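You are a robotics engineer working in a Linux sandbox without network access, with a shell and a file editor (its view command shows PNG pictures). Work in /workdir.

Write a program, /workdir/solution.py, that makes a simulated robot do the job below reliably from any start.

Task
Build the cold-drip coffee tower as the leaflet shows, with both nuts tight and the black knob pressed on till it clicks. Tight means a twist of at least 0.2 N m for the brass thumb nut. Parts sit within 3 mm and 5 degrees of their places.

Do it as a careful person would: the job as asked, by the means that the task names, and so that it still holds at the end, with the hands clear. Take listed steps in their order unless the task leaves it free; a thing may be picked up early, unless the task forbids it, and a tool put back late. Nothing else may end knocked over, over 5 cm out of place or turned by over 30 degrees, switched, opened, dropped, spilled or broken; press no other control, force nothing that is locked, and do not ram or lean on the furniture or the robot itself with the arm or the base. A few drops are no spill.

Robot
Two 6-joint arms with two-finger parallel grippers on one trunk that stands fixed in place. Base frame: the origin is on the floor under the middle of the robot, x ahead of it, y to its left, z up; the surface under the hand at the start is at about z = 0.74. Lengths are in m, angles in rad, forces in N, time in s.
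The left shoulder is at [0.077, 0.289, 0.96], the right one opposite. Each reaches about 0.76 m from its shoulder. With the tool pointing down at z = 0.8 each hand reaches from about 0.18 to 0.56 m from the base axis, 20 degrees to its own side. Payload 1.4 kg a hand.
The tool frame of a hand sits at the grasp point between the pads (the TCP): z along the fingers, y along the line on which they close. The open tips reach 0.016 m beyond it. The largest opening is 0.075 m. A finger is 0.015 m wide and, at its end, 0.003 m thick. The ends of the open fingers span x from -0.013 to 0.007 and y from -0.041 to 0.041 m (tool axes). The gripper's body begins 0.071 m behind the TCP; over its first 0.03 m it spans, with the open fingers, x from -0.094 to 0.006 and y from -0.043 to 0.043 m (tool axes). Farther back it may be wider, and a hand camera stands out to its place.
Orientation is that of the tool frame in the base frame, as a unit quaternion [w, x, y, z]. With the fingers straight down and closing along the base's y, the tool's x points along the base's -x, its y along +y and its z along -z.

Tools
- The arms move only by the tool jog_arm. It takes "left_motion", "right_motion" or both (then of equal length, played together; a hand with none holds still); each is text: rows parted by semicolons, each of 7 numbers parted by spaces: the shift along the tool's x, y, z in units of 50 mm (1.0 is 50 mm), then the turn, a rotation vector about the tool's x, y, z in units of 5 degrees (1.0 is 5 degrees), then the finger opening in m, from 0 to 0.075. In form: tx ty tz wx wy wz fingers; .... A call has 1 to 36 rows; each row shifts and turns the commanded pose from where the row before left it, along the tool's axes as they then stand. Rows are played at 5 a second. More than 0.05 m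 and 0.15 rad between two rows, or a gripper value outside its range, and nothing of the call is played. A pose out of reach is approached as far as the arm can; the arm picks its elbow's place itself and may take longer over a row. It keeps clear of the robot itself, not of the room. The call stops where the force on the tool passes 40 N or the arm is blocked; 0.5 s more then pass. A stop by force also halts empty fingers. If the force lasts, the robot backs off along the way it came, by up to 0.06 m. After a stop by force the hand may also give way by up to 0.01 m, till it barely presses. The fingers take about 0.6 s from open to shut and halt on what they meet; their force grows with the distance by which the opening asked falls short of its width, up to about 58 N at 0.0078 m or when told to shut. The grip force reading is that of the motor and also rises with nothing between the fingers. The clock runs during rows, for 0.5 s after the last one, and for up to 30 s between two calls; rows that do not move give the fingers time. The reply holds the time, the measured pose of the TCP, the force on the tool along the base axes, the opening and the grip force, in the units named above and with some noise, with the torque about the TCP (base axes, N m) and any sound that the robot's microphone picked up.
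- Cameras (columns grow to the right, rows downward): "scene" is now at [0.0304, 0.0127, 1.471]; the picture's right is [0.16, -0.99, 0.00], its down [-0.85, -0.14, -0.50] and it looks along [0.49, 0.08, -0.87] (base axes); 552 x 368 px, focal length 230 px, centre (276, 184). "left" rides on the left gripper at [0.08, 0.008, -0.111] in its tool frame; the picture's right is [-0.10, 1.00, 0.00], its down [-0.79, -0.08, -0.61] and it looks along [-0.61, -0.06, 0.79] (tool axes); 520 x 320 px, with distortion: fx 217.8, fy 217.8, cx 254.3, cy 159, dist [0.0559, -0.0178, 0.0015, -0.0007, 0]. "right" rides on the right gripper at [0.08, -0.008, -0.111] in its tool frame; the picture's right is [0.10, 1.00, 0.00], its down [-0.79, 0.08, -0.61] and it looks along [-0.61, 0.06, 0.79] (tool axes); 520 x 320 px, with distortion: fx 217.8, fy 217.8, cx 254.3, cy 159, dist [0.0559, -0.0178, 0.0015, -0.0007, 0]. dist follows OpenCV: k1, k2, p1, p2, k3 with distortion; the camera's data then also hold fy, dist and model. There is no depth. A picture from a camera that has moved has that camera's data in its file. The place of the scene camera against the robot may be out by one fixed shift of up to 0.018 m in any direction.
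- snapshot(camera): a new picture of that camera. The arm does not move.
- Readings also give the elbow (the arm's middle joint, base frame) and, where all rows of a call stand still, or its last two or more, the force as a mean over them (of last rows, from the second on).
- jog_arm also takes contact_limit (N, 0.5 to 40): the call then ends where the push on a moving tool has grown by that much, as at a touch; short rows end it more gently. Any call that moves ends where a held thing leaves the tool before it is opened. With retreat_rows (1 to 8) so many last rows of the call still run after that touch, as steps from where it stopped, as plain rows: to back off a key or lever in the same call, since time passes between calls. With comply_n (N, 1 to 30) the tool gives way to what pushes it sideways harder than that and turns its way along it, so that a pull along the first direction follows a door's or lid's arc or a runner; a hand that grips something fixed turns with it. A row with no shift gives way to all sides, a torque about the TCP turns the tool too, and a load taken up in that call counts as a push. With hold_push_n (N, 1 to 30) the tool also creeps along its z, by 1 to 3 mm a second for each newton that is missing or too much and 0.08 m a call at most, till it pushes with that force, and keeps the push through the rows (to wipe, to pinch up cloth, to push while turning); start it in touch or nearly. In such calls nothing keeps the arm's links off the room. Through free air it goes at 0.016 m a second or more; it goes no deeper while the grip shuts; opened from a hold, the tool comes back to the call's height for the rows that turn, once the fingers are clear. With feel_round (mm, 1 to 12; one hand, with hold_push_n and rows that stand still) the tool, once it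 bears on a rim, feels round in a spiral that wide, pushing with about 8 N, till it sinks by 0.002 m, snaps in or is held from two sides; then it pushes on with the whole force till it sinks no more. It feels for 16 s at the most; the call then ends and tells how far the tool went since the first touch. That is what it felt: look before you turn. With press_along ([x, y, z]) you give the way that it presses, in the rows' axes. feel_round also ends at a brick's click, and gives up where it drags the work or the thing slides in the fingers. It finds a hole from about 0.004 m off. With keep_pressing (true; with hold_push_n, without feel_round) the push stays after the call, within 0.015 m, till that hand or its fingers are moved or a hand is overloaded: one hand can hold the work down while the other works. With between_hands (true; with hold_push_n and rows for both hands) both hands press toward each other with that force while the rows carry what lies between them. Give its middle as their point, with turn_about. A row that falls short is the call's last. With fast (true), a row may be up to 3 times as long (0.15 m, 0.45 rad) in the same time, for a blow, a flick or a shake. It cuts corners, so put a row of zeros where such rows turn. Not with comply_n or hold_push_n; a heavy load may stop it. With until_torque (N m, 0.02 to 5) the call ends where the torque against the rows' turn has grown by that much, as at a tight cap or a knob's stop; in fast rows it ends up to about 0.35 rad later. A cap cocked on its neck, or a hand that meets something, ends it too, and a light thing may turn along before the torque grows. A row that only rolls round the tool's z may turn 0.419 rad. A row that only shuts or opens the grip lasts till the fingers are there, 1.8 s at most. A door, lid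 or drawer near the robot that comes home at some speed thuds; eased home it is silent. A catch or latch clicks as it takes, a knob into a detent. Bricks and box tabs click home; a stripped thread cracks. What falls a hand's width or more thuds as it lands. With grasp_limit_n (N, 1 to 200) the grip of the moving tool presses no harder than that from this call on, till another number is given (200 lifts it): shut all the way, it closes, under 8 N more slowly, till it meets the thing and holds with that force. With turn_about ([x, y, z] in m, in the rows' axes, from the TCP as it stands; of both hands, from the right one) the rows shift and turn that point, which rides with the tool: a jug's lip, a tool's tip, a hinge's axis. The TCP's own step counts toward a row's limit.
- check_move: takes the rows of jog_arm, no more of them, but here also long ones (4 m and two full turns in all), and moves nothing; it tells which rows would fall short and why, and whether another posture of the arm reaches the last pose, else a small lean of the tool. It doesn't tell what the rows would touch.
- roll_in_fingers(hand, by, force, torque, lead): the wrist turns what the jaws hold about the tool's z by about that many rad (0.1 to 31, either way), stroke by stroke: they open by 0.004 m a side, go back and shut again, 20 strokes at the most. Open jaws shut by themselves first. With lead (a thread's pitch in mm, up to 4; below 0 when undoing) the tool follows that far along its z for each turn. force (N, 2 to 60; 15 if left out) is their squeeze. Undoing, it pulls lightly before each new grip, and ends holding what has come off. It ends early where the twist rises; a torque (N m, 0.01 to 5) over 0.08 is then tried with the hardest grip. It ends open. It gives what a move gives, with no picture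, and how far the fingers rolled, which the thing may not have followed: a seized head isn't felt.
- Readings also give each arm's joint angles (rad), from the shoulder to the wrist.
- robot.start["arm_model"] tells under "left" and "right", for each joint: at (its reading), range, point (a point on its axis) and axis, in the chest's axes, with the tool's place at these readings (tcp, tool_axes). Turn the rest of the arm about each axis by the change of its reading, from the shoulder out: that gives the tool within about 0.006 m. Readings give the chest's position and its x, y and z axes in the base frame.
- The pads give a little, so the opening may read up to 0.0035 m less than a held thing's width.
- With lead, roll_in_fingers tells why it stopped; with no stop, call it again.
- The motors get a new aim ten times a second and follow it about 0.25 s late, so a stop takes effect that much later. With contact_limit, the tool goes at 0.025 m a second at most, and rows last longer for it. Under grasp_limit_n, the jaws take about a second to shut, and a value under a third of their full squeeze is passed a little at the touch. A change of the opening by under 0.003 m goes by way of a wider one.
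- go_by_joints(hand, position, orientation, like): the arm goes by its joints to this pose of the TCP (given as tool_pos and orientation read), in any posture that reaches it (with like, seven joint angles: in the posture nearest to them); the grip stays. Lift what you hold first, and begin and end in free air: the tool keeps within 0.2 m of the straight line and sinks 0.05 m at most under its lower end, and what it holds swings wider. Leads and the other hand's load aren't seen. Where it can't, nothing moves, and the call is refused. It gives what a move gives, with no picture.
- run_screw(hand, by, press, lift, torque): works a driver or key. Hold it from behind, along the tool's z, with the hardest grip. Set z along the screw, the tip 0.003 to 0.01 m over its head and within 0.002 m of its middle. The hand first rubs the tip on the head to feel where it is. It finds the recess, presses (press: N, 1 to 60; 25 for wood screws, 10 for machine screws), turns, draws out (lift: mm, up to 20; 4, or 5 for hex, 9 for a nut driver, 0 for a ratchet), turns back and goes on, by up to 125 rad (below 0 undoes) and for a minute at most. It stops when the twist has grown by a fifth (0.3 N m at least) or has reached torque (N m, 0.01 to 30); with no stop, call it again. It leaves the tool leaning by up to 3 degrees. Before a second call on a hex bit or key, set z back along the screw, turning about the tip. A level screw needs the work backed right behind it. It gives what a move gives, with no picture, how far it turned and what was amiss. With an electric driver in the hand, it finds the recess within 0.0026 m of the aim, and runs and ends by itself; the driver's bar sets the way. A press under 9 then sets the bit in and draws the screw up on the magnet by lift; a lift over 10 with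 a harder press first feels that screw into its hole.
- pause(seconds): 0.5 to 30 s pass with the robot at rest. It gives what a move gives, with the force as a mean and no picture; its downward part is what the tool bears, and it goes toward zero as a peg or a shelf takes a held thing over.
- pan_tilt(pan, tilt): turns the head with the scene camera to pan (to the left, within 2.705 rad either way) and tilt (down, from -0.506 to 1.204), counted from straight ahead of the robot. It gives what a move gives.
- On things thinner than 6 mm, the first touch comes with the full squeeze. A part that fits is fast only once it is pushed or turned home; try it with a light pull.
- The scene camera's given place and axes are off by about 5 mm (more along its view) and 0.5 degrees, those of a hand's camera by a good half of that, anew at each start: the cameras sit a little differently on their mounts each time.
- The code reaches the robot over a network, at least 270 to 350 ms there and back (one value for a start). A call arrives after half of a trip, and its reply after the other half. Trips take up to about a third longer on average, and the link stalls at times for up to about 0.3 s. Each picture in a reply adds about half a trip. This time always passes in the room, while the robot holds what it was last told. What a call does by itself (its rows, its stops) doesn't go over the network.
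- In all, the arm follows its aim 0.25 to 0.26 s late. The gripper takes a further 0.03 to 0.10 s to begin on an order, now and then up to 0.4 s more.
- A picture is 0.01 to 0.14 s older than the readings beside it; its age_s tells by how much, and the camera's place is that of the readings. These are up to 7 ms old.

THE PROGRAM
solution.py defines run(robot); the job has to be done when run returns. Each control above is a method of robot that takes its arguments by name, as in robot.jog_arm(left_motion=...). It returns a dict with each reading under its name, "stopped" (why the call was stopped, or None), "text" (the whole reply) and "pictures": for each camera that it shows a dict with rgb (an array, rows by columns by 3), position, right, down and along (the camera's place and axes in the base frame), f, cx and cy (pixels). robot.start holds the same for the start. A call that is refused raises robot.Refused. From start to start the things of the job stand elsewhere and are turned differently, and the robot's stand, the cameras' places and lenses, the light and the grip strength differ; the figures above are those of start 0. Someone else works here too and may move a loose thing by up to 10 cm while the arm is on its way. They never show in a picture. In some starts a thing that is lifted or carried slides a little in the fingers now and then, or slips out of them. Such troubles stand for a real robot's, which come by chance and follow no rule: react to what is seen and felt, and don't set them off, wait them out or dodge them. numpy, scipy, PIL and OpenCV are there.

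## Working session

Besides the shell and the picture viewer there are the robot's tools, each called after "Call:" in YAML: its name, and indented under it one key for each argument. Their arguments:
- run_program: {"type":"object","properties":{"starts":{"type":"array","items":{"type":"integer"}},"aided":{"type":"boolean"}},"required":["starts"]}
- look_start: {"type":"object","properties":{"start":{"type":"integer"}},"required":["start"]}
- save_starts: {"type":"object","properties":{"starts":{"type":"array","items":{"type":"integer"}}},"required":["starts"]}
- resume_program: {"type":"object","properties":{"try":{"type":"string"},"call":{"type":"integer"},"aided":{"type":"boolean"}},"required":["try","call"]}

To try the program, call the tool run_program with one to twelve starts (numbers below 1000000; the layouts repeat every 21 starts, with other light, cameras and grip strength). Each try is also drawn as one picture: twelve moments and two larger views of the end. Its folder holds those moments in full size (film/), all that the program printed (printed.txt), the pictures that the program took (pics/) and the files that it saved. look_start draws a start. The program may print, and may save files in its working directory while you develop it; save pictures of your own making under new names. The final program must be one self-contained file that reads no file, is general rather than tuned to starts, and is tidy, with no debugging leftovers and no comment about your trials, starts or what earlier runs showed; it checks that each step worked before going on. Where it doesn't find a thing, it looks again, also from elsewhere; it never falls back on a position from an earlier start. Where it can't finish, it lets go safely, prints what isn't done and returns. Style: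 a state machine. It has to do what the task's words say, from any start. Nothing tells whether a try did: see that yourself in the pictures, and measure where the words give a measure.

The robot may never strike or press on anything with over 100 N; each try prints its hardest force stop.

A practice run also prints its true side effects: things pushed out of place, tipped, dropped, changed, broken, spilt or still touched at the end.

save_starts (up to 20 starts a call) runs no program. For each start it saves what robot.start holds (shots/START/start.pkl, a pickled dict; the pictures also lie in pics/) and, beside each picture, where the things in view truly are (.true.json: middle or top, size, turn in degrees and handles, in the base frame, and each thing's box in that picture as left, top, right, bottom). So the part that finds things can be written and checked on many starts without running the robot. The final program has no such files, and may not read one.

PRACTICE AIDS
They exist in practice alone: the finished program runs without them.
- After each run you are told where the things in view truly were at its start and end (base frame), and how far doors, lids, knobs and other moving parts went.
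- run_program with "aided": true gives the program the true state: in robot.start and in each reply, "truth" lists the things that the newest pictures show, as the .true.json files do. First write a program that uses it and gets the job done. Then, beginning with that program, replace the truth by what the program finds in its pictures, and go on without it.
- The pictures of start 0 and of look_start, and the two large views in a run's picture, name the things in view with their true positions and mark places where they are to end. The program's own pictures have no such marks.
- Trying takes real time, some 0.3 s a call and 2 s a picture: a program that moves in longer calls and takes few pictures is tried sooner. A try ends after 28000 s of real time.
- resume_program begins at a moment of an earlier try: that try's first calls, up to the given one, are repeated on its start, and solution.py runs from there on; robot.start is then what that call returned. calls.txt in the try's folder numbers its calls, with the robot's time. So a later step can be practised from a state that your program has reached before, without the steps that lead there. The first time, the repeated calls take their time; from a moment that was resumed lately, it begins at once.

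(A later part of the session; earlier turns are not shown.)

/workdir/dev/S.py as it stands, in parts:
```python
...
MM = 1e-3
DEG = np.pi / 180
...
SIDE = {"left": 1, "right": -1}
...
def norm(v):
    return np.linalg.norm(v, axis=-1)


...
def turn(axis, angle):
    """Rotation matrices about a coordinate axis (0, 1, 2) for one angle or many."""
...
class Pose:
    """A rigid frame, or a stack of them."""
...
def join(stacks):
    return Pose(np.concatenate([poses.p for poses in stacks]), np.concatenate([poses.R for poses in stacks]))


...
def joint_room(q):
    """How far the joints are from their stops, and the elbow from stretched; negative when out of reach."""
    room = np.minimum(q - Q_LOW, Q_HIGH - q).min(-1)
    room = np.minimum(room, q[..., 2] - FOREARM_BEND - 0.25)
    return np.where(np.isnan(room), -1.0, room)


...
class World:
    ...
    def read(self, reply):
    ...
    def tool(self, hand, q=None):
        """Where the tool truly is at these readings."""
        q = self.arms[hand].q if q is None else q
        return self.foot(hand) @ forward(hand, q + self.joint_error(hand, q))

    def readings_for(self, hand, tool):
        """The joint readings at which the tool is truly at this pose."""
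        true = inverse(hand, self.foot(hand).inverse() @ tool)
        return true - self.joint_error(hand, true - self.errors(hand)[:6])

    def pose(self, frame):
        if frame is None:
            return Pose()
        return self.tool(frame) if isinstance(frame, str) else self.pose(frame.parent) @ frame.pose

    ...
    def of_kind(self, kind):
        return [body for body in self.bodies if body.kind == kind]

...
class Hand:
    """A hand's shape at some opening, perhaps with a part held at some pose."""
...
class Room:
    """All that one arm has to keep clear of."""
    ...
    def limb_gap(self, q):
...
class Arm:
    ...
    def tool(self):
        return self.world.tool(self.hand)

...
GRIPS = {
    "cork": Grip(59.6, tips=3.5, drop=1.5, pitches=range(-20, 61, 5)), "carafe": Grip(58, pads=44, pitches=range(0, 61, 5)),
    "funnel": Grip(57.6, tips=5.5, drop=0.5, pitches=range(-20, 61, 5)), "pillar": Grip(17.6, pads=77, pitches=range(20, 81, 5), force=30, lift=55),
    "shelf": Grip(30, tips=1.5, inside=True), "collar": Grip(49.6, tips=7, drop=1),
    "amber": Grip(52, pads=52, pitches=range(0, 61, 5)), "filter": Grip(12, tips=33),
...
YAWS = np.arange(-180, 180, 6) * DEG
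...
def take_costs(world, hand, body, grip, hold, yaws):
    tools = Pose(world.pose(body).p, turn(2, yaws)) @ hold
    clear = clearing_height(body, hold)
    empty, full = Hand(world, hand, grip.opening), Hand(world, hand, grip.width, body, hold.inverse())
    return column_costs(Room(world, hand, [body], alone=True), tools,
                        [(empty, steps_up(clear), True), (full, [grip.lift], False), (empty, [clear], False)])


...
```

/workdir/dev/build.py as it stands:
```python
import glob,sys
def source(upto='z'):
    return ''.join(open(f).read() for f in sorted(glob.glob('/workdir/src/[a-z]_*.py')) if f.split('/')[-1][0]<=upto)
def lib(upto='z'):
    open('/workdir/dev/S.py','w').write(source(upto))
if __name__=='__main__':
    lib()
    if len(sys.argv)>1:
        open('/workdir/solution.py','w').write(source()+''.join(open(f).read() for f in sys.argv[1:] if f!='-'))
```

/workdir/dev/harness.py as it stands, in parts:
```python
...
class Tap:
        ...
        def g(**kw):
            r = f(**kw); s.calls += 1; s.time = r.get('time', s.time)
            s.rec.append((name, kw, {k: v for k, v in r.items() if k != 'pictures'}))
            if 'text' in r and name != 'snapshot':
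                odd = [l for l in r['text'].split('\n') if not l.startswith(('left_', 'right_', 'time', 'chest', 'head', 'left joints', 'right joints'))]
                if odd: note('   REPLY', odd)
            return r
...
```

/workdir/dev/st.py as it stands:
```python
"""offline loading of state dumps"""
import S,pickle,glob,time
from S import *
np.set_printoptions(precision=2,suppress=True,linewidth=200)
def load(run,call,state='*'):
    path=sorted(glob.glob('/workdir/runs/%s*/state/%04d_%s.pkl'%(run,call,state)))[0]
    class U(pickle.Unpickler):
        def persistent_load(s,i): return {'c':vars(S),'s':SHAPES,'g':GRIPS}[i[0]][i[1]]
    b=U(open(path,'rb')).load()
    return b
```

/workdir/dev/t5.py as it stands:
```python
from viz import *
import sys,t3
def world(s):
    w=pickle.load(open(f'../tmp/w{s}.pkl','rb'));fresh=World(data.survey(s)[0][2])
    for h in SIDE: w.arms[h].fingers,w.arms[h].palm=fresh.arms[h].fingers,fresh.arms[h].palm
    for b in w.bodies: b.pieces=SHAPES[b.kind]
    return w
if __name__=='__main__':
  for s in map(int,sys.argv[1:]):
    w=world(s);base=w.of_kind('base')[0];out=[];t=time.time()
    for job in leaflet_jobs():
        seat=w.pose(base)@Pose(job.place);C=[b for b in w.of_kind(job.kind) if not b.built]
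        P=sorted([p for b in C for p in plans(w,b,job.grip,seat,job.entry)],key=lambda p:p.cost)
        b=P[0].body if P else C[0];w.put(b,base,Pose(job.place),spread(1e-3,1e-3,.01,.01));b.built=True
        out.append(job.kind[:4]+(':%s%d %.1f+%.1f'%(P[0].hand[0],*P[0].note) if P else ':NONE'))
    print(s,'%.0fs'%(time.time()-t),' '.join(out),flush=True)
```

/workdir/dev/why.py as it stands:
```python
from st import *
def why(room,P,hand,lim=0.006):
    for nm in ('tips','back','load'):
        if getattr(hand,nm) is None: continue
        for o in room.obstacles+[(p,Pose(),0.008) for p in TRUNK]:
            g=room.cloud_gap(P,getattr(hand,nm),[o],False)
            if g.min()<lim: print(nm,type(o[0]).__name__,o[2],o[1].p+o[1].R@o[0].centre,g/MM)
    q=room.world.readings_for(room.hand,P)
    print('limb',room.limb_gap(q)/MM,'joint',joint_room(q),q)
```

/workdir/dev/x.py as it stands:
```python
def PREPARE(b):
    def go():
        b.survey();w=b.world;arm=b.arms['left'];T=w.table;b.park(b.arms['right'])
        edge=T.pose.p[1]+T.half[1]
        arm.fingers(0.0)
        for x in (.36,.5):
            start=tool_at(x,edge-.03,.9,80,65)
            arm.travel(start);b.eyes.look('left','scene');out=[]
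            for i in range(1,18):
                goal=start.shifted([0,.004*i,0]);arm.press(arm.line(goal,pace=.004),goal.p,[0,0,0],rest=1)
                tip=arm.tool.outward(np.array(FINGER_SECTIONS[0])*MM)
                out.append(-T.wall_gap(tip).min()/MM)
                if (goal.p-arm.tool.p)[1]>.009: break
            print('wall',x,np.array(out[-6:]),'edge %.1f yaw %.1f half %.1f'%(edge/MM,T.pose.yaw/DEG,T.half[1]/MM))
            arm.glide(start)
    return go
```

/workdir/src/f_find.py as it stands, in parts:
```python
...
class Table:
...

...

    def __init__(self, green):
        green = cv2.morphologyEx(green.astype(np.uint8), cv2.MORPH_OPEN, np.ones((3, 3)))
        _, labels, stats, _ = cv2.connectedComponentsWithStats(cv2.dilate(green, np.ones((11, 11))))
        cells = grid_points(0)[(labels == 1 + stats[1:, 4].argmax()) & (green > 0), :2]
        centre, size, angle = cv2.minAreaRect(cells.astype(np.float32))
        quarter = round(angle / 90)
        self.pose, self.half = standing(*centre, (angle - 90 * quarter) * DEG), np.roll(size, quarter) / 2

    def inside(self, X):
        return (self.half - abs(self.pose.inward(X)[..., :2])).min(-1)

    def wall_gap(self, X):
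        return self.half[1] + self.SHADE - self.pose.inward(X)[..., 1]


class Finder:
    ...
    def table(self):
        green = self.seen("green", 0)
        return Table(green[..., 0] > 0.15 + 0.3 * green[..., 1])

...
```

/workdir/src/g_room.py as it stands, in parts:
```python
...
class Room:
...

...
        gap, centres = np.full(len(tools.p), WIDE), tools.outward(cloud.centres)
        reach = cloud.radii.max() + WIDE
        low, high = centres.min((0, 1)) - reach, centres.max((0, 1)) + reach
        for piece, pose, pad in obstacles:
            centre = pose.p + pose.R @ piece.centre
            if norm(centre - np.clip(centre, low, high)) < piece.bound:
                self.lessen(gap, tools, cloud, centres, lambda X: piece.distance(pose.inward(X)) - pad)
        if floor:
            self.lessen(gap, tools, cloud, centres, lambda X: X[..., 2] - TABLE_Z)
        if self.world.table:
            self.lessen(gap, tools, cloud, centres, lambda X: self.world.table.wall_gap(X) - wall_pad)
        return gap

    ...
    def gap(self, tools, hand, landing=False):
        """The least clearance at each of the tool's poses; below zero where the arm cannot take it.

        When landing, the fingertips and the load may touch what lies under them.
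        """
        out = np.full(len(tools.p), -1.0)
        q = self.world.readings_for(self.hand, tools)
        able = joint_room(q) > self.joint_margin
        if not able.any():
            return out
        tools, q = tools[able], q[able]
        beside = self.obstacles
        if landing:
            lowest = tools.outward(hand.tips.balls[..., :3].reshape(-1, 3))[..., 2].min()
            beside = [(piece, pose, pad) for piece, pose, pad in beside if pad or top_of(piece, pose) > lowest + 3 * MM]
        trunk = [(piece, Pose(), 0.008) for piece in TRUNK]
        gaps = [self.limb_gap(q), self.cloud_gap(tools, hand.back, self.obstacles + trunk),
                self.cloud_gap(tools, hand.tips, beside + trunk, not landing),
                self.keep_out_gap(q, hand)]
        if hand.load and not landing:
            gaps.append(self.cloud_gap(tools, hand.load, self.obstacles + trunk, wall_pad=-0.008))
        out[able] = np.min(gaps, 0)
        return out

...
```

```bash
cd /workdir; python3 - <<'E'
def sub(f,a,b,n=1):
    s=open(f).read(); assert s.count(a)>=1,(f,a); open(f,'w').write(s.replace(a,b) if n==0 else s.replace(a,b,n))
sub('src/f_find.py','''    """The green table's rectangle; a wall rises from its left edge."""''','''    """The green table's rectangle. A wall rises from its left edge, and hides a strip of the green in its shade."""

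    SHADE = 0.015''')
sub('src/f_find.py',"return self.half[1] - self.pose","return self.half[1] + self.SHADE - self.pose")
f='src/g_room.py'
sub(f,"def cloud_gap(self, tools, cloud, obstacles, floor=True):","def cloud_gap(self, tools, cloud, obstacles, floor=True, wall_pad=0.003):")
sub(f,"wall_gap(X) - 0.003)","wall_gap(X) - wall_pad)")
sub(f,"hand.load, self.obstacles + trunk))","hand.load, self.obstacles + trunk, wall_pad=-0.008))")
E
cd dev; python3 build.py harness.py x.py; cat > t17.py <<'E'
from t5 import *
P=np.arange(-45,71,5)
print('pitch'.ljust(24),' '.join('%4d'%p for p in P))
for s,kind,near in eval(sys.argv[1]):
    w=world(s);b=min(w.of_kind(kind),key=lambda b:norm(w.pose(b).p[:2]-near));g=GRIPS[kind]
    for h in SIDE:
        C=[take_costs(w,h,b,g,g.tool(p*DEG),YAWS) for p in P]
        if np.isfinite(np.min(C)):
            print(('%d %s %s wall %.0f'%(s,kind,h,w.table.wall_gap(w.pose(b).p)/MM)).ljust(24),' '.join('   -' if np.isinf(c.min()) else '%4.1f'%c.min() for c in C))
            print(''.ljust(24),' '.join('    ' if np.isinf(c.min()) else '%4.0f'%(YAWS[c.argmin()]/DEG) for c in C))
        elif h=='left': print(s,kind,'none left')
E
python3 t17.py "((2,'nut',(.18,-.11)),(3,'amber',(.45,.42)),(5,'collar',(.41,.39)))" > ../tmp/o1.txt & python3 t17.py "((6,'dish',(.42,.47)),(10,'dish',(.41,.42)),(1,'dish',(.23,.38)))" > ../tmp/o2.txt; wait; cat ../tmp/o1.txt ../tmp/o2.txt
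```

```text
pitch                     -45  -40  -35  -30  -25  -20  -15  -10   -5    0    5   10   15   20   25   30   35   40   45   50   55   60   65   70
2 nut left wall 552         -    - 15.5  2.2  1.3  1.2  1.1  1.0  1.5 13.2    -    -    -    -    -    -    -    -    -    -    -    -    -    -
                                     24   24   12   12    6    0  -12  -12                                                                      
2 nut right wall 552        -    -  3.8  0.9  0.9  1.0  1.3  2.5  9.7    -    -    -    -    -    -    -    -    -    -    -    -    -    -    -
                                      0   -6    0    0    0   -6   -6                                                                           
3 amber left wall 28      1.5  1.5  3.1    -    -    -    -    -    -    -    -    -    -    -    -    -    -    -  3.5  1.6  1.7  1.9  3.2    -
                          -90  -84  -96                                                                              90   90   90   90   90     
5 collar none left
pitch                     -45  -40  -35  -30  -25  -20  -15  -10   -5    0    5   10   15   20   25   30   35   40   45   50   55   60   65   70
6 dish none left
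10 dish none left
1 dish left wall 71         - 20.3  1.0  0.7  0.6  0.4  0.6  1.2  3.1    -    -    -    -    -    -    -    -    -    -    -    -    -    -    -
                               -30  -30  -30  -30  -12  -36  -30    0                                                                           
```

```bash
cd /workdir/dev; sed -i "s/;g=GRIPS\[kind\]/;g=GRIPS[kind]\n    if len(sys.argv)>2: w.of_kind('flask')[0].known=False/" t17.py; python3 t17.py "((5,'collar',(.41,.39)),(10,'flask',(0,0)))[:1]" x > ../tmp/o1.txt & python3 t17.py "((6,'dish',(.42,.47)),(10,'dish',(.41,.42)))" x > ../tmp/o2.txt; wait; cat ../tmp/o1.txt ../tmp/o2.txt;  python3 t17.py "((5,'flask',(.41,.39)),(10,'flask',(0,0)),(6,'flask',(0,0)))"
```

```text
pitch                     -45  -40  -35  -30  -25  -20  -15  -10   -5    0    5   10   15   20   25   30   35   40   45   50   55   60   65   70
5 collar left wall 52       -  1.6  0.6  0.6  1.6    -    -    -    -    -    -    -    -    -    -    -    -  5.1  1.4  1.5    -    -    -    -
                               -60  -60  -60  -54                                                               66   60   66                    
pitch                     -45  -40  -35  -30  -25  -20  -15  -10   -5    0    5   10   15   20   25   30   35   40   45   50   55   60   65   70
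6 dish left wall 47         -    - 13.9  2.9  4.5    -    -    -    -    -    -    -    -    -    -    -  3.2  1.3  0.6  0.7    -    -    -    -
                                    -84  -78 -102                                                          84   78   78   66                    
10 dish none left
pitch                     -45  -40  -35  -30  -25  -20  -15  -10   -5    0    5   10   15   20   25   30   35   40   45   50   55   60   65   70
5 flask left wall 134       -    - 22.6  3.4  1.1  0.4  0.3  0.2  0.2  0.2  0.2  0.2  0.2  0.2  0.2  0.3  0.3  0.3  0.4  0.5  0.6  0.6  1.1  3.6
                                   -126  -66  -72   30   36   36   36   36   36   36   36   42   42   42   48   48   48   48  -12  -12    0   54
5 flask right wall 134      -    -    -    -    -    -    -    -    -    -    -    -    -    -    -    -    -    -    -    -  0.6  0.3  0.5  3.3
                                                                                                                               60   72   66   60
10 flask left wall 54     1.6  1.7  1.6  0.6  2.9    -    -    -    -    -    -    -    -    -    -  7.5  1.2  1.0  0.8  0.6  0.5  0.6  0.7  3.7
                         -108 -108  -72  -72 -102                                                     90   90   84   78   72   66   60   60   60
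6 flask left wall 131       -    -    -  3.4  0.7  0.6  0.5  0.3  0.2  0.2  0.2  0.2  0.2  0.2  0.2  0.2  0.2  0.2  0.2  0.2  0.3  0.3  0.4  3.3
                                         -60  -66  -66  -60   30   36   36   42   42   42   42   48   48    0    0    0    0    0    0   -6   -6
```

```bash
cd /workdir/dev; cat > t18.py <<'E'
from t5 import *
from why import why
w=world(10);b=w.of_kind('dish')[0];g=GRIPS['dish']
for o in w.bodies:
    if o.kind in('flask','amber','filter','collar'): o.known=False
room=Room(w,'left',[b],alone=True)
for p in (35,40,45,50,55):
    hold=g.tool(p*DEG);c=take_costs(w,'left',b,g,hold,YAWS)
    T=Pose(w.pose(b).p,turn(2,np.array([78,84,90,96])*DEG))@hold;H=Hand(w,'left',g.opening);q=w.readings_for('left',T)
    print(p,c.min(),'back/wall',room.cloud_gap(T,H.back,[],False)/MM,'back/floor',room.cloud_gap(T,H.back,[],True,-1)/MM,'tips',room.cloud_gap(T,H.tips,[],False)/MM,'limb',room.limb_gap(q)/MM,'joint',joint_room(q))
E
python3 t18.py
```

```text
35 inf back/wall [-26.59 -21.14 -16.46 -22.2 ] back/floor [29.09 29.09 29.09 29.09] tips [ 3.44  7.26 11.21  7.26] limb [34.17 34.25 33.66 32.4 ] joint [0.9  0.83 0.7  0.57]
40 inf back/wall [-17.58 -11.97  -6.02 -11.97] back/floor [27.45 27.45 27.45 27.45] tips [ 5.47  9.32 13.29  9.32] limb [48.09 48.47 48.06 46.82] joint [0.86 0.8  0.66 0.52]
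45 3.599396743072987 back/wall [-8.33 -2.57  3.43 -2.57] back/floor [23.91 23.91 23.91 23.91] tips [ 6.52 10.23 14.04 10.23] limb [61.35 62.12 61.95 60.81] joint [0.78 0.75 0.62 0.47]
50 2.3198391054687866 back/wall [ 1.08  7.   13.05  7.  ] back/floor [10.47 10.47 10.47 10.47] tips [ 6.91 10.62 14.44 10.62] limb [73.9  75.13 75.3  74.34] joint [0.69 0.66 0.57 0.4 ]
55 inf back/wall [10.58 16.65 22.76 16.65] back/floor [-3.16 -3.16 -3.16 -3.16] tips [ 7.37 11.1  14.91 11.1 ] limb [85.7  87.48 88.09 87.37] joint [0.59 0.57 0.51 0.33]
```

```bash
cd /workdir; ls; ls src dev runs; wc -l src/*
```

```text
dev
pics
runs
shots
solution.py
src
start0
tmp
dev:
S.py
an1.py
an2.py
an3.py
an4.py
an5.py
an6.py
an7.py
an8.py
ba.py
ba2.py
bod1.pkl
build.py
cams0.pkl
cams1.pkl
col.py
crop.py
data.py
e1.py
e2.py
e3.py
e4.py
e5.py
fing.py
fr.py
geo.py
harness.py
kin.py
leaf.py
lg.py
mk.sh
ov0.py
plot.py
poses.pkl
shapes0.py
show.py
shp.py
shp2.py
st.py
t1.py
t10.py
t11.py
t12.py
t13.py
t14.py
t15.py
t16.py
t17.py
t18.py
t2.py
t3.py
t4.py
t5.py
t6.py
t7.py
t8.py
t9.py
top.py
tri.py
viz.py
why.py
wr.py
x.py
xlib.py

runs:
002_start1
003_start0
004_start0
005_start0
006_start0
006_start1
006_start2
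007_start21
007_start22
007_start23
007_start24
007_start25
007_start26
007_start27
007_start28
007_start29
007_start30
007_start31
007_start32
008_start33
008_start34
008_start35
008_start36
008_start37
008_start38
008_start39
008_start40
009_start0
010_start0
011_start0
012_start21
012_start22
012_start23
012_start24
013_start0
013_start22
013_start23
013_start24
014_start24
015_start22
015_start23
015_start24
016_start23
016_start24
017_start22
017_start23
017_start24
018_start22
018_start23
018_start25
018_start28
019_start23
020_start21
020_start23
020_start25
020_start28
021_start21
021_start22
021_start23
021_start25
022_start21
023_start21
024_start21
025_start21
026_start24
026_start27
026_start31

src:
a_math.py
b_shapes.py
c_parts.py
d_view.py
e_world.py
f_find.py
g_room.py
h_arm.py
i_plan.py
j_build.py
   197 src/a_math.py
   197 src/b_shapes.py
    92 src/c_parts.py
   118 src/d_view.py
   357 src/e_world.py
   205 src/f_find.py
   212 src/g_room.py
   181 src/h_arm.py
   212 src/i_plan.py
   363 src/j_build.py
  2134 total
```

```bash
cd /workdir; cat src/j_build.py
```

```text
# ---------------------------------------------------------------- keeping track of the table

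IN_HAND = np.array([0.0015, 0.0003, 0.0015, 0.012, 0.05, 0.012])
SLIDE = np.array([0.001, 0, 0.001, 0.004, 0.025, 0.004])


def note(*words):
    pass


def fit_of(sightings):
    weights = [min(len(s.X), 60) for s in sightings]
    return np.dot(weights, [s.fit for s in sightings]) / (sum(weights) + 3)


class Eyes:
    """Takes pictures and keeps the world's parts in line with them."""

    def __init__(self, robot, world):
        self.robot, self.world = robot, world
        self.views, self.seen, self.moved = [], {}, []

    def picture(self, camera):
        return self.world.view(camera, self.robot.snapshot(camera=camera)["pictures"][camera])

    def study(self, views, only=None):
        self.seen = {body: seen for body, seen in self.seen.items() if only and body not in only}
        for view in views:
            for body, sighting in self.world.see(view, only).items():
                self.seen.setdefault(body, []).append(sighting)

    def fit(self, body):
        return fit_of(self.seen.get(body, []))

    def in_sight(self, body):
        return any(len(s.X) >= 25 and s.share > 0.3 for s in self.seen.get(body, []))

    def amiss(self, body):
        return self.in_sight(body) and max(s.fit for s in self.seen[body]) < 0.4

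    def family(self, body):
        return [body] + [other for other in self.world.present() if other.parent is body]

    def look(self, *cameras):
        """Takes pictures, and seeks what they do not show at its place."""
        self.views = [self.picture(camera) for camera in cameras]
        self.study(self.views)
        for body in self.world.present():
            if body.known and self.amiss(body):
                before = self.world.pose(body)
                if self.refit(body) or body.parent is None and self.refind(body):
                    note("MOVED", body.kind, (self.world.pose(body).p - before.p) / MM, self.fit(body))
                    if way(before, self.world.pose(body)) > 0.005:
                        self.moved.append(body)
                else:
                    note("amiss", body.kind, self.fit(body))

    def attempt(self, body, change):
        """Keeps a change to the body only if the pictures then show it well."""
        saved, seen = self.world.save(), dict(self.seen)
        if change():
            self.study(self.views, self.family(body))
            if self.in_sight(body) and max(s.fit for s in self.seen[body]) > 0.55:
                return True
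        self.world.restore(saved)
        self.seen = seen
        return False

    def refit(self, body):
        if body.parent in SIDE:
            sigma = 7 * SLIDE
        elif body.parent is None:
            sigma = spread(0.007, 0, 0, 0 if body.round else 0.08)
        else:
            sigma = spread(0.003, 0.003, 0.08, 0)
        return self.attempt(body, lambda: self.world.loosen(body, sigma) or True)

    def refind(self, body):
        near = norm(grid_points(0) - self.world.pose(body).p) < 0.13

        def seek():
            body.known = False
            return Finder(self.world, self.views).find(body, near & (self.world.table.inside(grid_points(0)) > 0))
        return self.attempt(body, seek)

    def seek(self, views):
        """Seeks all parts whose place is unknown."""
        finder = Finder(self.world, views)
        self.world.table = finder.table()
        allowed = self.world.table.inside(grid_points(0)) > -0.01
        for body in self.world.bodies:
            if not body.known:
                finder.find(body, allowed)


# ---------------------------------------------------------------- the state machine

def tool_at(x, y, z, yaw, pitch):
    return Pose((x, y, z), aim(yaw * DEG, pitch * DEG))


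PARKED = {"left": tool_at(0.28, 0.3, 1.09, -5, 20), "right": tool_at(0.3, -0.42, 1.07, 5, 20)}
SURVEY = [{"left": tool_at(0.36, 0.31, 1.1, -15, 25), "right": tool_at(0.36, -0.26, 1.1, 25, 25)},
          {"left": tool_at(0.24, 0.26, 1.0, -10, 0), "right": tool_at(0.24, -0.1, 1.0, 15, 0)},
          {"left": tool_at(0.32, 0.27, 1.02, -50, 15), "right": tool_at(0.32, -0.12, 1.02, 50, 15)}]


class Builder:
    """Each state is a method that returns the next state."""

    def __init__(self, robot):
        self.robot, self.world = robot, World(robot.start)
        self.arms = {hand: Arm(robot, self.world, hand) for hand in SIDE}
        self.eyes = Eyes(robot, self.world)
        self.jobs, self.job, self.plan = leaflet_jobs(), None, None
        world = self.world
        for kind in PROBES:
            for _ in range(max(1, sum(job.kind == kind for job in self.jobs))):
                world.add(kind)
        self.base, rack = world.of_kind("base")[0], world.of_kind("rack")[0]
        for x, y in PEGS:
            world.put(world.add("pillar"), rack, Pose(np.array([x, y, RACK_TOP]) * MM), spread(4e-4, 1e-4, 4e-3, 1e-3))
        world.put(world.add("needle"), rack, Pose(np.array([*SOCKET, SOCKET_TOP]) * MM), spread(4e-4, 1e-4, 8e-3, 1e-3))

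    @property
    def arm(self):
        return self.arms[self.plan.hand]

    @property
    def helper(self):
        return self.arms[OTHER[self.plan.hand]]

    @property
    def body(self):
        return self.plan.body

    @property
    def host(self):
        return next((job.body for job in self.jobs if job.name == self.job.host), None)

    # -- places

    def seat(self):
        """Where the present job's part belongs: in line with the part that takes it, or at its place on the base."""
        seat = self.world.pose(self.base) @ Pose(self.job.place)
        if self.host:
            seat.p[:2] = self.world.pose(self.host).outward(UP[None] * height_of(self.host))[0, :2]
        return seat

    def taking(self, height=0.0):
        return self.plan.tool(self.world.pose(self.body).p + height * UP, self.plan.take_yaw)

    def carrying(self, height):
        """The tool's pose that holds the part upright at this height above its seat."""
        seat, held = self.seat(), self.body.pose
        R = turn(2, self.plan.leave_yaw) @ self.plan.hold.R
        R = rot(np.cross(R @ held.R[:, 2], seat.R[:, 2])) @ R
        if not self.body.round:
            R = turn(2, wrap(seat.yaw - Pose(R=R @ held.R).yaw, np.pi)) @ R
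        return Pose(seat.p + height * seat.R[:, 2] - R @ held.p, R)

    @property
    def point(self):
        return self.world.pose(self.body).p

    def offset(self):
        """The part's place against its seat."""
        return self.point - self.seat().p

    def park(self, arm):
        if way(arm.tool, PARKED[arm.hand]) > 0.03:
            arm.travel(PARKED[arm.hand])

    def look(self):
        self.eyes.look(self.arm.hand, self.helper.hand)

    def touched(self):
        """Allows for the tower and the held part having been shifted by a touch."""
        self.world.loosen(self.base, spread(0.0012, 0, 0, 0.008))
        if self.host:
            self.world.loosen(self.host, spread(0.0006, 0, 0, 0))
        if self.arm.held:
            self.world.loosen(self.body, SLIDE)

    # -- states

    def survey(self):
        eyes, views = self.eyes, []
        for arm in self.arms.values():
            arm.anchor()
        for poses in SURVEY:
            for hand, arm in self.arms.items():
                arm.travel(poses[hand])
            cameras = [*SIDE] if views else ["scene", *SIDE]
            views += [eyes.picture(camera) for camera in cameras]
            if len(views) == 3:
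                eyes.seek(views[:1])
            eyes.study(views[-len(cameras):])
            for body, sightings in eyes.seen.items():
                body.sightings = getattr(body, "sightings", []) + sightings
        for body in self.world.present():
            if body.parent is None and fit_of(getattr(body, "sightings", [])) < 0.5:
                body.known = False
        for body in self.world.bodies + [f for a in self.world.arms.values() for f in a.fingers]:
            body.sightings = []
        eyes.seek(views)
        return self.choose

    def choose(self):
        self.job = next((job for job in self.jobs if job.body is None), None)
        if self.job is None:
            return None
        seat = self.seat()
        options = [plan for body in self.world.present() if body.kind == self.job.kind and not body.built
                   for plan in plans(self.world, body, self.job.grip, seat, self.job.entry)]
        if not options:
            raise Trouble("no way to take the part to its place")
        self.plan = min(options, key=lambda plan: plan.cost)
        note("PLAN", self.job.name, self.plan.hand, *self.plan.note, self.plan.take_yaw / DEG, self.plan.leave_yaw / DEG)
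        self.park(self.helper)
        return self.approach

    def approach(self):
        """Looks at the part from well above, then from just over it."""
        arm, grip = self.arm, self.job.grip
        clear = clearing_height(self.body, self.plan.hold) + 0.004
        arm.travel(lookout(self.world, arm.hand, self.taking(clear)))
        arm.anchor()
        arm.fingers(grip.opening)
        self.eyes.moved = []
        self.eyes.look(arm.hand, "scene")
        if not self.eyes.moved:
            arm.travel(self.taking(clear))
            self.eyes.look(arm.hand)
        note("approach", self.eyes.fit(self.body), (arm.tool.p - self.taking(clear).p) / MM)
        if self.eyes.moved:
            return self.choose
        if self.eyes.amiss(self.body):
            raise Trouble("the part is not where it was")
        return self.grasp

    def grasp(self):
        arm, grip, body = self.arm, self.job.grip, self.body
        arm.glide(self.taking(clearing_height(body, self.plan.hold) - 0.005), self.taking(0.0015), pace=0.005)
        for _ in range(5):
            miss = self.taking().p - arm.tool.p
            note("grasp miss", miss / MM)
            if norm(miss[:2]) < 0.0015 and abs(miss[2]) < 0.001:
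                break
            arm.drive([arm.q + arm.trim(arm.tool.p, miss)])
        before = arm.tool
        arm.fingers(grip.width + 0.02 if grip.inside else 0, grip.force)
        note("width", arm.width / MM, arm.reading("grasp_force"), (arm.tool.p - before.p) / MM)
        if abs(arm.width - grip.width) > 0.005:
            raise Trouble("the fingers did not close on the part")
        held = arm.tool.inverse() @ self.world.pose(body)
        held.p[1] = 0
        self.world.put(body, arm.hand, held, IN_HAND)
        arm.friction.forget(0.005)
        arm.glide(arm.tool.shifted(grip.lift * UP))
        return self.carry

    def carry(self):
        arm, job = self.arm, self.job
        rest = arm.travel(self.carrying(job.entry + HOVER), short_of=0.012)
        hover, seat = self.carrying(job.entry + HOVER), self.seat()
        mouth = seat.p + UP * (job.entry + np.linspace(-0.02, 0.03, 11))[:, None]
        ways = [self.carrying(job.entry), self.carrying(0), *rest[::len(rest.p) // 3 + 1]]
        if self.plan.sweep:
            ways += list(self.plan.tool(seat.p, self.plan.leave_yaw + self.plan.sweep * np.linspace(-1, 1, 6)))
        pose = watching_pose(self.world, self.helper.hand, mouth, ways)
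        if pose is not None:
            if self.helper.opening < OPEN:
                self.helper.fingers(OPEN)
            self.helper.travel(pose)
        self.look()
        note("carry", self.eyes.fit(self.body), self.offset() / MM, self.body.pose.p / MM, self.world.pose(self.body).tilt / DEG)
        if way(arm.tool, hover) > 0.008:
            arm.travel(self.carrying(job.entry + HOVER))
            self.world.loosen(self.body, SLIDE)
        self.pecks = 0
        return self.align

    def aiming_steps(self):
        """Joint steps that take the part to the mouth of its seat."""
        swing = None if self.body.round else wrap(self.seat().yaw - self.world.pose(self.body).yaw, np.pi)
        return self.arm.trim(self.point, self.job.entry * UP - self.offset() + self.aside, swing)

    def align(self):
        """Sets the wrist so that a dip of the shoulder alone takes the part through the mouth of its seat."""
        arm, job = self.arm, self.job
        arm.glide(self.carrying(job.entry + 0.005), pace=0.004)
        self.look()
        if norm(self.offset()[:2]) > 0.003 or self.world.pose(self.body).tilt > 2 * DEG:
            arm.glide(self.carrying(job.entry + 0.005), pace=0.004)
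        self.aside = np.r_[np.exp(2.4j * self.pecks).real, np.exp(2.4j * self.pecks).imag, 0] * 0.0008 * max(self.pecks - 1, 0) ** 0.6
        for _ in range(8):
            steps = self.aiming_steps()
            dip = jacobian(arm.hand, arm.q, self.point)[2, 1]
            height = -steps[1] * dip
            note("align", self.eyes.fit(self.body), self.offset() / MM, self.world.pose(self.body).tilt / DEG, steps / MM,
                 self.world.doubt(self.body, self.base, self.point) / MM)
            steps[1] = 0 if 0.002 < height < 0.008 else (0.004 - height) / dip
            steps[abs(steps) < [0, 0, 0, 0.0018, 0.0022, 0.005]] = 0
            if not steps.any():
                break
            arm.drive([arm.q + steps])
        return self.enter

    def enter(self):
        arm, job = self.arm, self.job
        dip = jacobian(arm.hand, arm.q, self.point)[2, 1]
        step = (job.entry - 0.004 - self.offset()[2]) / dip * np.eye(6)[1]
        arm.press(arm.q + np.outer(np.arange(1, 6) / 5, step), self.point, [0, 0, 0], rest=1)
        note("enter", self.offset() / MM - [0, 0, job.entry / MM], arm.reading("wrist_force"))
        depth = max(job.entry - 0.008, 0)
        for force in (1.5, 3.0):
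            if self.offset()[2] < depth + job.grip.drop + 0.0015 and (depth or force > 2):
                break
            arm.press(arm.line(self.carrying(depth), pace=0.003), self.point, -force * UP)
            note("press", self.offset() / MM - [0, 0, job.entry / MM], arm.reading("wrist_force"))
        self.touched()
        if self.offset()[2] > max(job.entry - 0.0025, job.grip.drop + 0.0015):
            self.pecks += 1
            if self.pecks > 8:
                raise Trouble("the part does not go in")
            arm.glide(arm.tool.shifted(0.005 * UP))
            return self.align
        return self.lower if depth else self.release

    def lower(self):
        arm, job = self.arm, self.job
        arm.press(arm.line(self.carrying(0.006), self.carrying(0.003), pace=0.007), self.point, [0, 0, 0])
        note("lower", self.offset() / MM, arm.reading("wrist_force"))
        arm.press(arm.line(self.carrying(0), pace=0.003), self.point, -2.0 * UP)
        note("lower2", self.offset() / MM, arm.reading("wrist_force"))
        return self.release

    def release(self):
        arm, grip, body = self.arm, self.job.grip, self.body
        pose = self.world.pose(self.base).inverse() @ self.world.pose(body)
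        room = Room(self.world, arm.hand, [body])
        spare = room.cloud_gap(stack([arm.tool]), arm.shape(grip.width).back, room.obstacles)[0]
        arm.fingers(0.012 if grip.inside else min(grip.width + np.clip(spare - MM, 0.8 * MM, 0.012), OPEN))
        note("release", spare / MM, arm.opening / MM, arm.width / MM)
        self.world.put(body, self.base, Pose([*pose.p[:2], self.job.place[2]], turn(2, pose.yaw)),
                       spread(0.0015, 0.002, 0.05, 1e-3 if body.round else 0.01))
        arm.friction.forget(0.005)
        arm.glide(arm.tool.shifted(clearing_height(body, self.plan.hold) * UP), pace=0.004)
        if spare < 0.012:
            arm.fingers(0.02)
        self.touched()
        return self.check

    def check(self):
        self.look()
        body = self.body
        note("CHECK", self.job.name, self.eyes.fit(body), (body.pose.p - self.job.place) / MM,
             body.pose.tilt / DEG, self.world.doubt(body, self.base, self.point) / MM)
        self.job.body, body.built = body, True
        return self.choose
```

```bash
cd /workdir; cat src/i_plan.py
```

```text
# ---------------------------------------------------------------- what goes where, and how it is held

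class Grip:
    """How a kind of part is held, in mm: its width there, and the height of the fingertips or of the pads' middle.

    The fingertips may land on the tower while the part is still short of its seat by drop.
    """

    def __init__(self, width, tips=None, pads=None, pitches=range(-10, 46, 5), force=20, lift=25, drop=0, inside=False):
        self.width, self.tips, self.pads, self.force = width * MM, tips, pads, force
        self.pitches, self.lift, self.drop, self.inside = np.array(pitches) * DEG, lift * MM, drop * MM, inside
        self.opening = 0.004 if inside else min(self.width + 0.016, OPEN)
        self.release = self.width if inside else self.width + 0.001

    def tool(self, pitch):
        """The tool's pose in the part's frame."""
        R = aim(0, pitch)
        if self.pads:
            return Pose(MM * (self.pads * UP - R @ [0, 0, 5]), R)
        across = 1.75 + 3.5 * np.sin(pitch)
        sunk = max((7.5 - across) * np.sin(pitch), (-4 - across) * np.sin(pitch))
        return Pose(MM * ((self.tips + sunk) * UP - R @ [across, 0, 16]), R)


GRIPS = {
    "cork": Grip(59.6, tips=3.5, drop=1.5, pitches=range(-20, 61, 5)), "carafe": Grip(58, pads=44, pitches=range(0, 61, 5)),
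    "funnel": Grip(57.6, tips=5.5, drop=0.5, pitches=range(-20, 61, 5)), "pillar": Grip(17.6, pads=77, pitches=range(20, 81, 5), force=30, lift=55),
    "shelf": Grip(30, tips=1.5, inside=True), "collar": Grip(49.6, tips=7, drop=1),
    "amber": Grip(52, pads=52, pitches=range(0, 61, 5)), "filter": Grip(12, tips=33),
    "dish": Grip(51.6, tips=5, drop=0.5), "nut": Grip(26, tips=3.5, pitches=range(15, 51, 5)), "flask": Grip(58, pads=63, pitches=range(0, 66, 5)),
    "needle": Grip(11.2, pads=61, pitches=range(25, 81, 5), lift=40), "lid": Grip(58, tips=4.5, drop=1),
    "knob": Grip(23.3, tips=12, force=40),
}


class Job:
    """One part's place in the base's frame, in mm. It first meets the tower when it is entry above that place."""

    def __init__(self, name, kind, x, z, entry, host=None):
        self.name, self.kind, self.host = name, kind, host
        self.place, self.entry, self.grip = np.array([x, 0, z]) * MM, entry * MM, GRIPS[kind]
        self.body = None


def leaflet_jobs():
    def on_rods(name, kind, z):
        return [Job(f"{name} {n}", kind, x, z, ROD_TOP - z) for n, x in ((1, -ROD_X), (2, ROD_X))]

    return [Job("cork mat", "cork", 0, 18, 5), Job("carafe", "carafe", 0, 28, 0),
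            Job("funnel lid", "funnel", 0, 79.5, 6, "carafe"), *on_rods("lower pillar", "pillar", 18),
            Job("lower shelf", "shelf", 0, 108, 126), Job("lower collar", "collar", 0, 110, 8, "lower shelf"),
            Job("amber cylinder", "amber", 0, 110, 16, "lower collar"),
            Job("filter disc", "filter", 0, 130, 45.5, "amber cylinder"),
            Job("drip dish", "dish", 0, 170, 5.5, "amber cylinder"), *on_rods("upper pillar", "pillar", 118),
            Job("upper shelf", "shelf", 0, 208, 26), *on_rods("nut", "nut", 218),
            Job("upper collar", "collar", 0, 210, 8, "upper shelf"),
            Job("water flask", "flask", 0, 210, 16, "upper collar"),
            Job("needle", "needle", 0, 230, 82.5, "water flask"), Job("wooden lid", "lid", 0, 282, 28, "needle"),
            Job("knob", "knob", 0, 296, 14, "needle")]


YAWS = np.arange(-180, 180, 6) * DEG
HOVER = 0.016


def height_of(body):
    return max(top_of(piece, Pose()) for piece in body.pieces if piece.solid)


def clearing_height(body, hold):
    """How far the tool rises from its hold until the fingertips are well above the part."""
    return height_of(body) - hold.outward(np.array(FINGER_SECTIONS[0]) * MM)[:, 2].min() + 0.012


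class Plan:
    """A hand, its hold on a part, and the tool's headings where it takes the part and where it leaves it."""

    def __init__(self, cost, hand, body, hold, take_yaw, leave_yaw, sweep):
        self.cost, self.hand, self.body, self.hold = cost, hand, body, hold
        self.take_yaw, self.leave_yaw, self.sweep = take_yaw, leave_yaw, sweep

    def tool(self, point, yaw):
        return Pose(point, turn(2, yaw)) @ self.hold


def least_gap(room, tools, hand, shifts, gap, landing=False):
    """Lessens each gap that is still open to the least one at these shifts of the tool."""
    gap = gap.copy()
    for shift in shifts:
        live = gap > 0
        if live.any():
            gap[live] = np.minimum(gap[live], room.gap(tools.shifted(shift)[live], hand, landing))
    return gap


def way_out_gap(room, tools, hand, gap):
    """The same for the best of some straight ways up and back from each pose."""
    back, best = np.cross(tools.R[..., 1], -UP), 0 * gap - 1
    for rise in (np.pi / 2, 0.9, 0.1):
        along = np.cos(rise) * back + np.sin(rise) * UP
        wanted = np.where(best < np.minimum(gap, 0.012), gap, -1)
        first = least_gap(room, tools, hand, [0.035 * along, 0.07 * along], wanted)
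        out = room.gap(tools.shifted(0.07 * along), hand) >= 0.02 if (first > 0).any() else False
        rest = least_gap(room, tools, hand, [0.1 * along, 0.13 * along], np.where(out, -1, first))
        best = np.maximum(best, np.where(out, first, rest))
    return best


def column_costs(room, tools, stages):
    """For each tool pose, the cost of going straight up and then away; stages are (hand's shape, heights, landing)."""
    gap, play = np.full(len(tools.p), WIDE), np.ones(len(tools.p))
    for _, heights, _ in stages:
        for height in (min(heights), max(heights)):
            play = np.minimum(play, joint_room(room.world.readings_for(room.hand, tools.shifted(height * UP))))
    gap[play <= JOINT_MARGIN] = -1
    for hand, heights, landing in stages:
        gap = least_gap(room, tools, hand, np.outer(heights, UP), gap, landing)
    gap = way_out_gap(room, tools.shifted(heights[-1] * UP), hand, gap)
    q = room.world.readings_for(room.hand, tools)
    cost = (0.009 / (np.maximum(gap, 0) + 0.002)) ** 2 + 0.025 / np.maximum(play, 0.01) + 0.1 * (q[:, 4] - np.pi / 2) ** 2
    return np.where(gap > 0, cost + 0.05 * q[:, 5] ** 2 + 0.15 * q[:, 5] ** 4, np.inf)


def steps_up(height):
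    return np.linspace(0, height, int(height / 0.02) + 2)


def take_costs(world, hand, body, grip, hold, yaws):
    tools = Pose(world.pose(body).p, turn(2, yaws)) @ hold
    clear = clearing_height(body, hold)
    empty, full = Hand(world, hand, grip.opening), Hand(world, hand, grip.width, body, hold.inverse())
    return column_costs(Room(world, hand, [body], alone=True), tools,
                        [(empty, steps_up(clear), True), (full, [grip.lift], False), (empty, [clear], False)])


def leave_costs(world, hand, body, grip, hold, yaws, seat, entry):
    tools = Pose(seat + grip.drop * UP, turn(2, yaws)) @ hold
    empty = Hand(world, hand, grip.release)
    top = max(entry + HOVER, clearing_height(body, hold))
    return column_costs(Room(world, hand, [body], alone=True), tools, [(empty, steps_up(top), True)])


def free_sweep(world, hand, hold, yaws, seat):
    """How far the tool can swing both ways about the vertical from each heading."""
    tools = Pose(seat, turn(2, yaws)) @ hold
    q = world.readings_for(hand, tools)
    free = (joint_room(q) > 0.15) & (abs(q[:, 4] - np.pi / 2) < 1.15)
    free &= Room(world, hand, alone=True).gap(tools, Hand(world, hand, 0.044), landing=True) > 0.006
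    apart = abs(wrap(yaws[:, None] - yaws[~free]))
    return np.maximum(apart.min(1) - (yaws[1] - yaws[0]), 0)


def plans(world, body, grip, seat, entry):
    """Ways to take the body and set it on the seat, the best first."""
    found = []
    for hand in SIDE:
        for pitch in grip.pitches:
            hold = grip.tool(pitch)
            take = take_costs(world, hand, body, grip, hold, YAWS)
            if np.isinf(take.min()):
                continue
            yaws = YAWS + wrap(seat.yaw - (0 if body.round else world.pose(body).yaw), np.pi)
            leave = leave_costs(world, hand, body, grip, hold, yaws, seat.p, entry)
            sweep = free_sweep(world, hand, hold, yaws, seat.p + entry * UP) if body.kind == "nut" else 0 * YAWS
            if body.kind == "nut":
                leave = np.where(sweep > 0.5, leave + 8 / np.maximum(sweep, 0.5), np.inf)
            if body.round:
                i, j = take.argmin(), leave.argmin()
            else:
                i, flip = np.unravel_index((take[:, None] + 0.4 * np.c_[leave, np.roll(leave, len(YAWS) // 2)]).argmin(),
                                           (len(YAWS), 2))
                j = i - flip * (len(YAWS) // 2)
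            cost = take[i] + 0.4 * leave[j] + 0.8 * (pitch - 0.2) ** 2
            if np.isfinite(cost):
                found.append(Plan(cost, hand, body, hold, YAWS[i], yaws[j], sweep[j]))
                found[-1].note = (round(pitch / DEG), round(take[i], 1), round(leave[j], 1))
    return sorted(found, key=lambda plan: plan.cost)


def lookout(world, hand, tool):
    """A free pose well above this one, from which the hand's camera sees what is about."""
    back = np.cross(tool.R[:, 1], -UP)
    poses = tool.shifted(np.array([length * (np.cos(rise) * back + np.sin(rise) * UP)
                                   for length in (0.09, 0.07, 0.12, 0.05, 0.03, 0) for rise in (1.57, 1.1, 0.6)]))
    return poses[np.minimum(Room(world, hand).gap(poses, Hand(world, hand, OPEN)), 0.015).argmax()]


def watching_pose(world, hand, points, worker_ways):
    """A pose from which this hand's camera sees the points from the side, clear of the other hand's work."""
    worker = OTHER[hand]
    target, lens = points.mean(0), world.mount(hand)
    distance, pitch, yaw = (a.ravel() for a in np.meshgrid((0.25, 0.3, 0.36, 0.44), np.arange(10, 71, 15) * DEG, YAWS[::2]))
    sight = aim(yaw, pitch + 30 * DEG)[..., 2]
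    tools = Pose(target - distance[:, None] * sight - aim(yaw, pitch) @ lens.p, aim(yaw, pitch))
    own = unit((target - (worker_ways[0] @ world.mount(worker)).p)[:2])
    merit = (0.1 + (sight[:, 0] * own[1] - sight[:, 1] * own[0]) ** 2) / distance ** 1.5
    now, ahead = world.posture(), []
    for tool in worker_ways:
        world.set_posture({worker: (world.readings_for(worker, tool), world.arms[worker].opening)})
        ahead.append(world.robot_pieces(worker))
    world.set_posture(now)
    room = Room(world, hand, extra=sum(ahead, []))
    merit *= np.minimum(tools.p[:, 2], (tools @ lens).p[:, 2]) > TABLE_Z + 0.115
    merit[merit > 0] *= room.gap(tools[merit > 0], Hand(world, hand, OPEN)) > 0.022
    covers = ahead[0] + world.pieces([body for body in world.present() if body.parent != worker])
    best = [i for i in np.argsort(-merit)[:25] if merit[i] > 0]
    for i in best:
        eye = (tools[i] @ lens).p
        merit[i] *= 0.05 + 1 - hidden(points + 0.035 * unit(eye - points), eye, covers).mean()
    return tools[max(best, key=lambda i: merit[i])] if best else None
```

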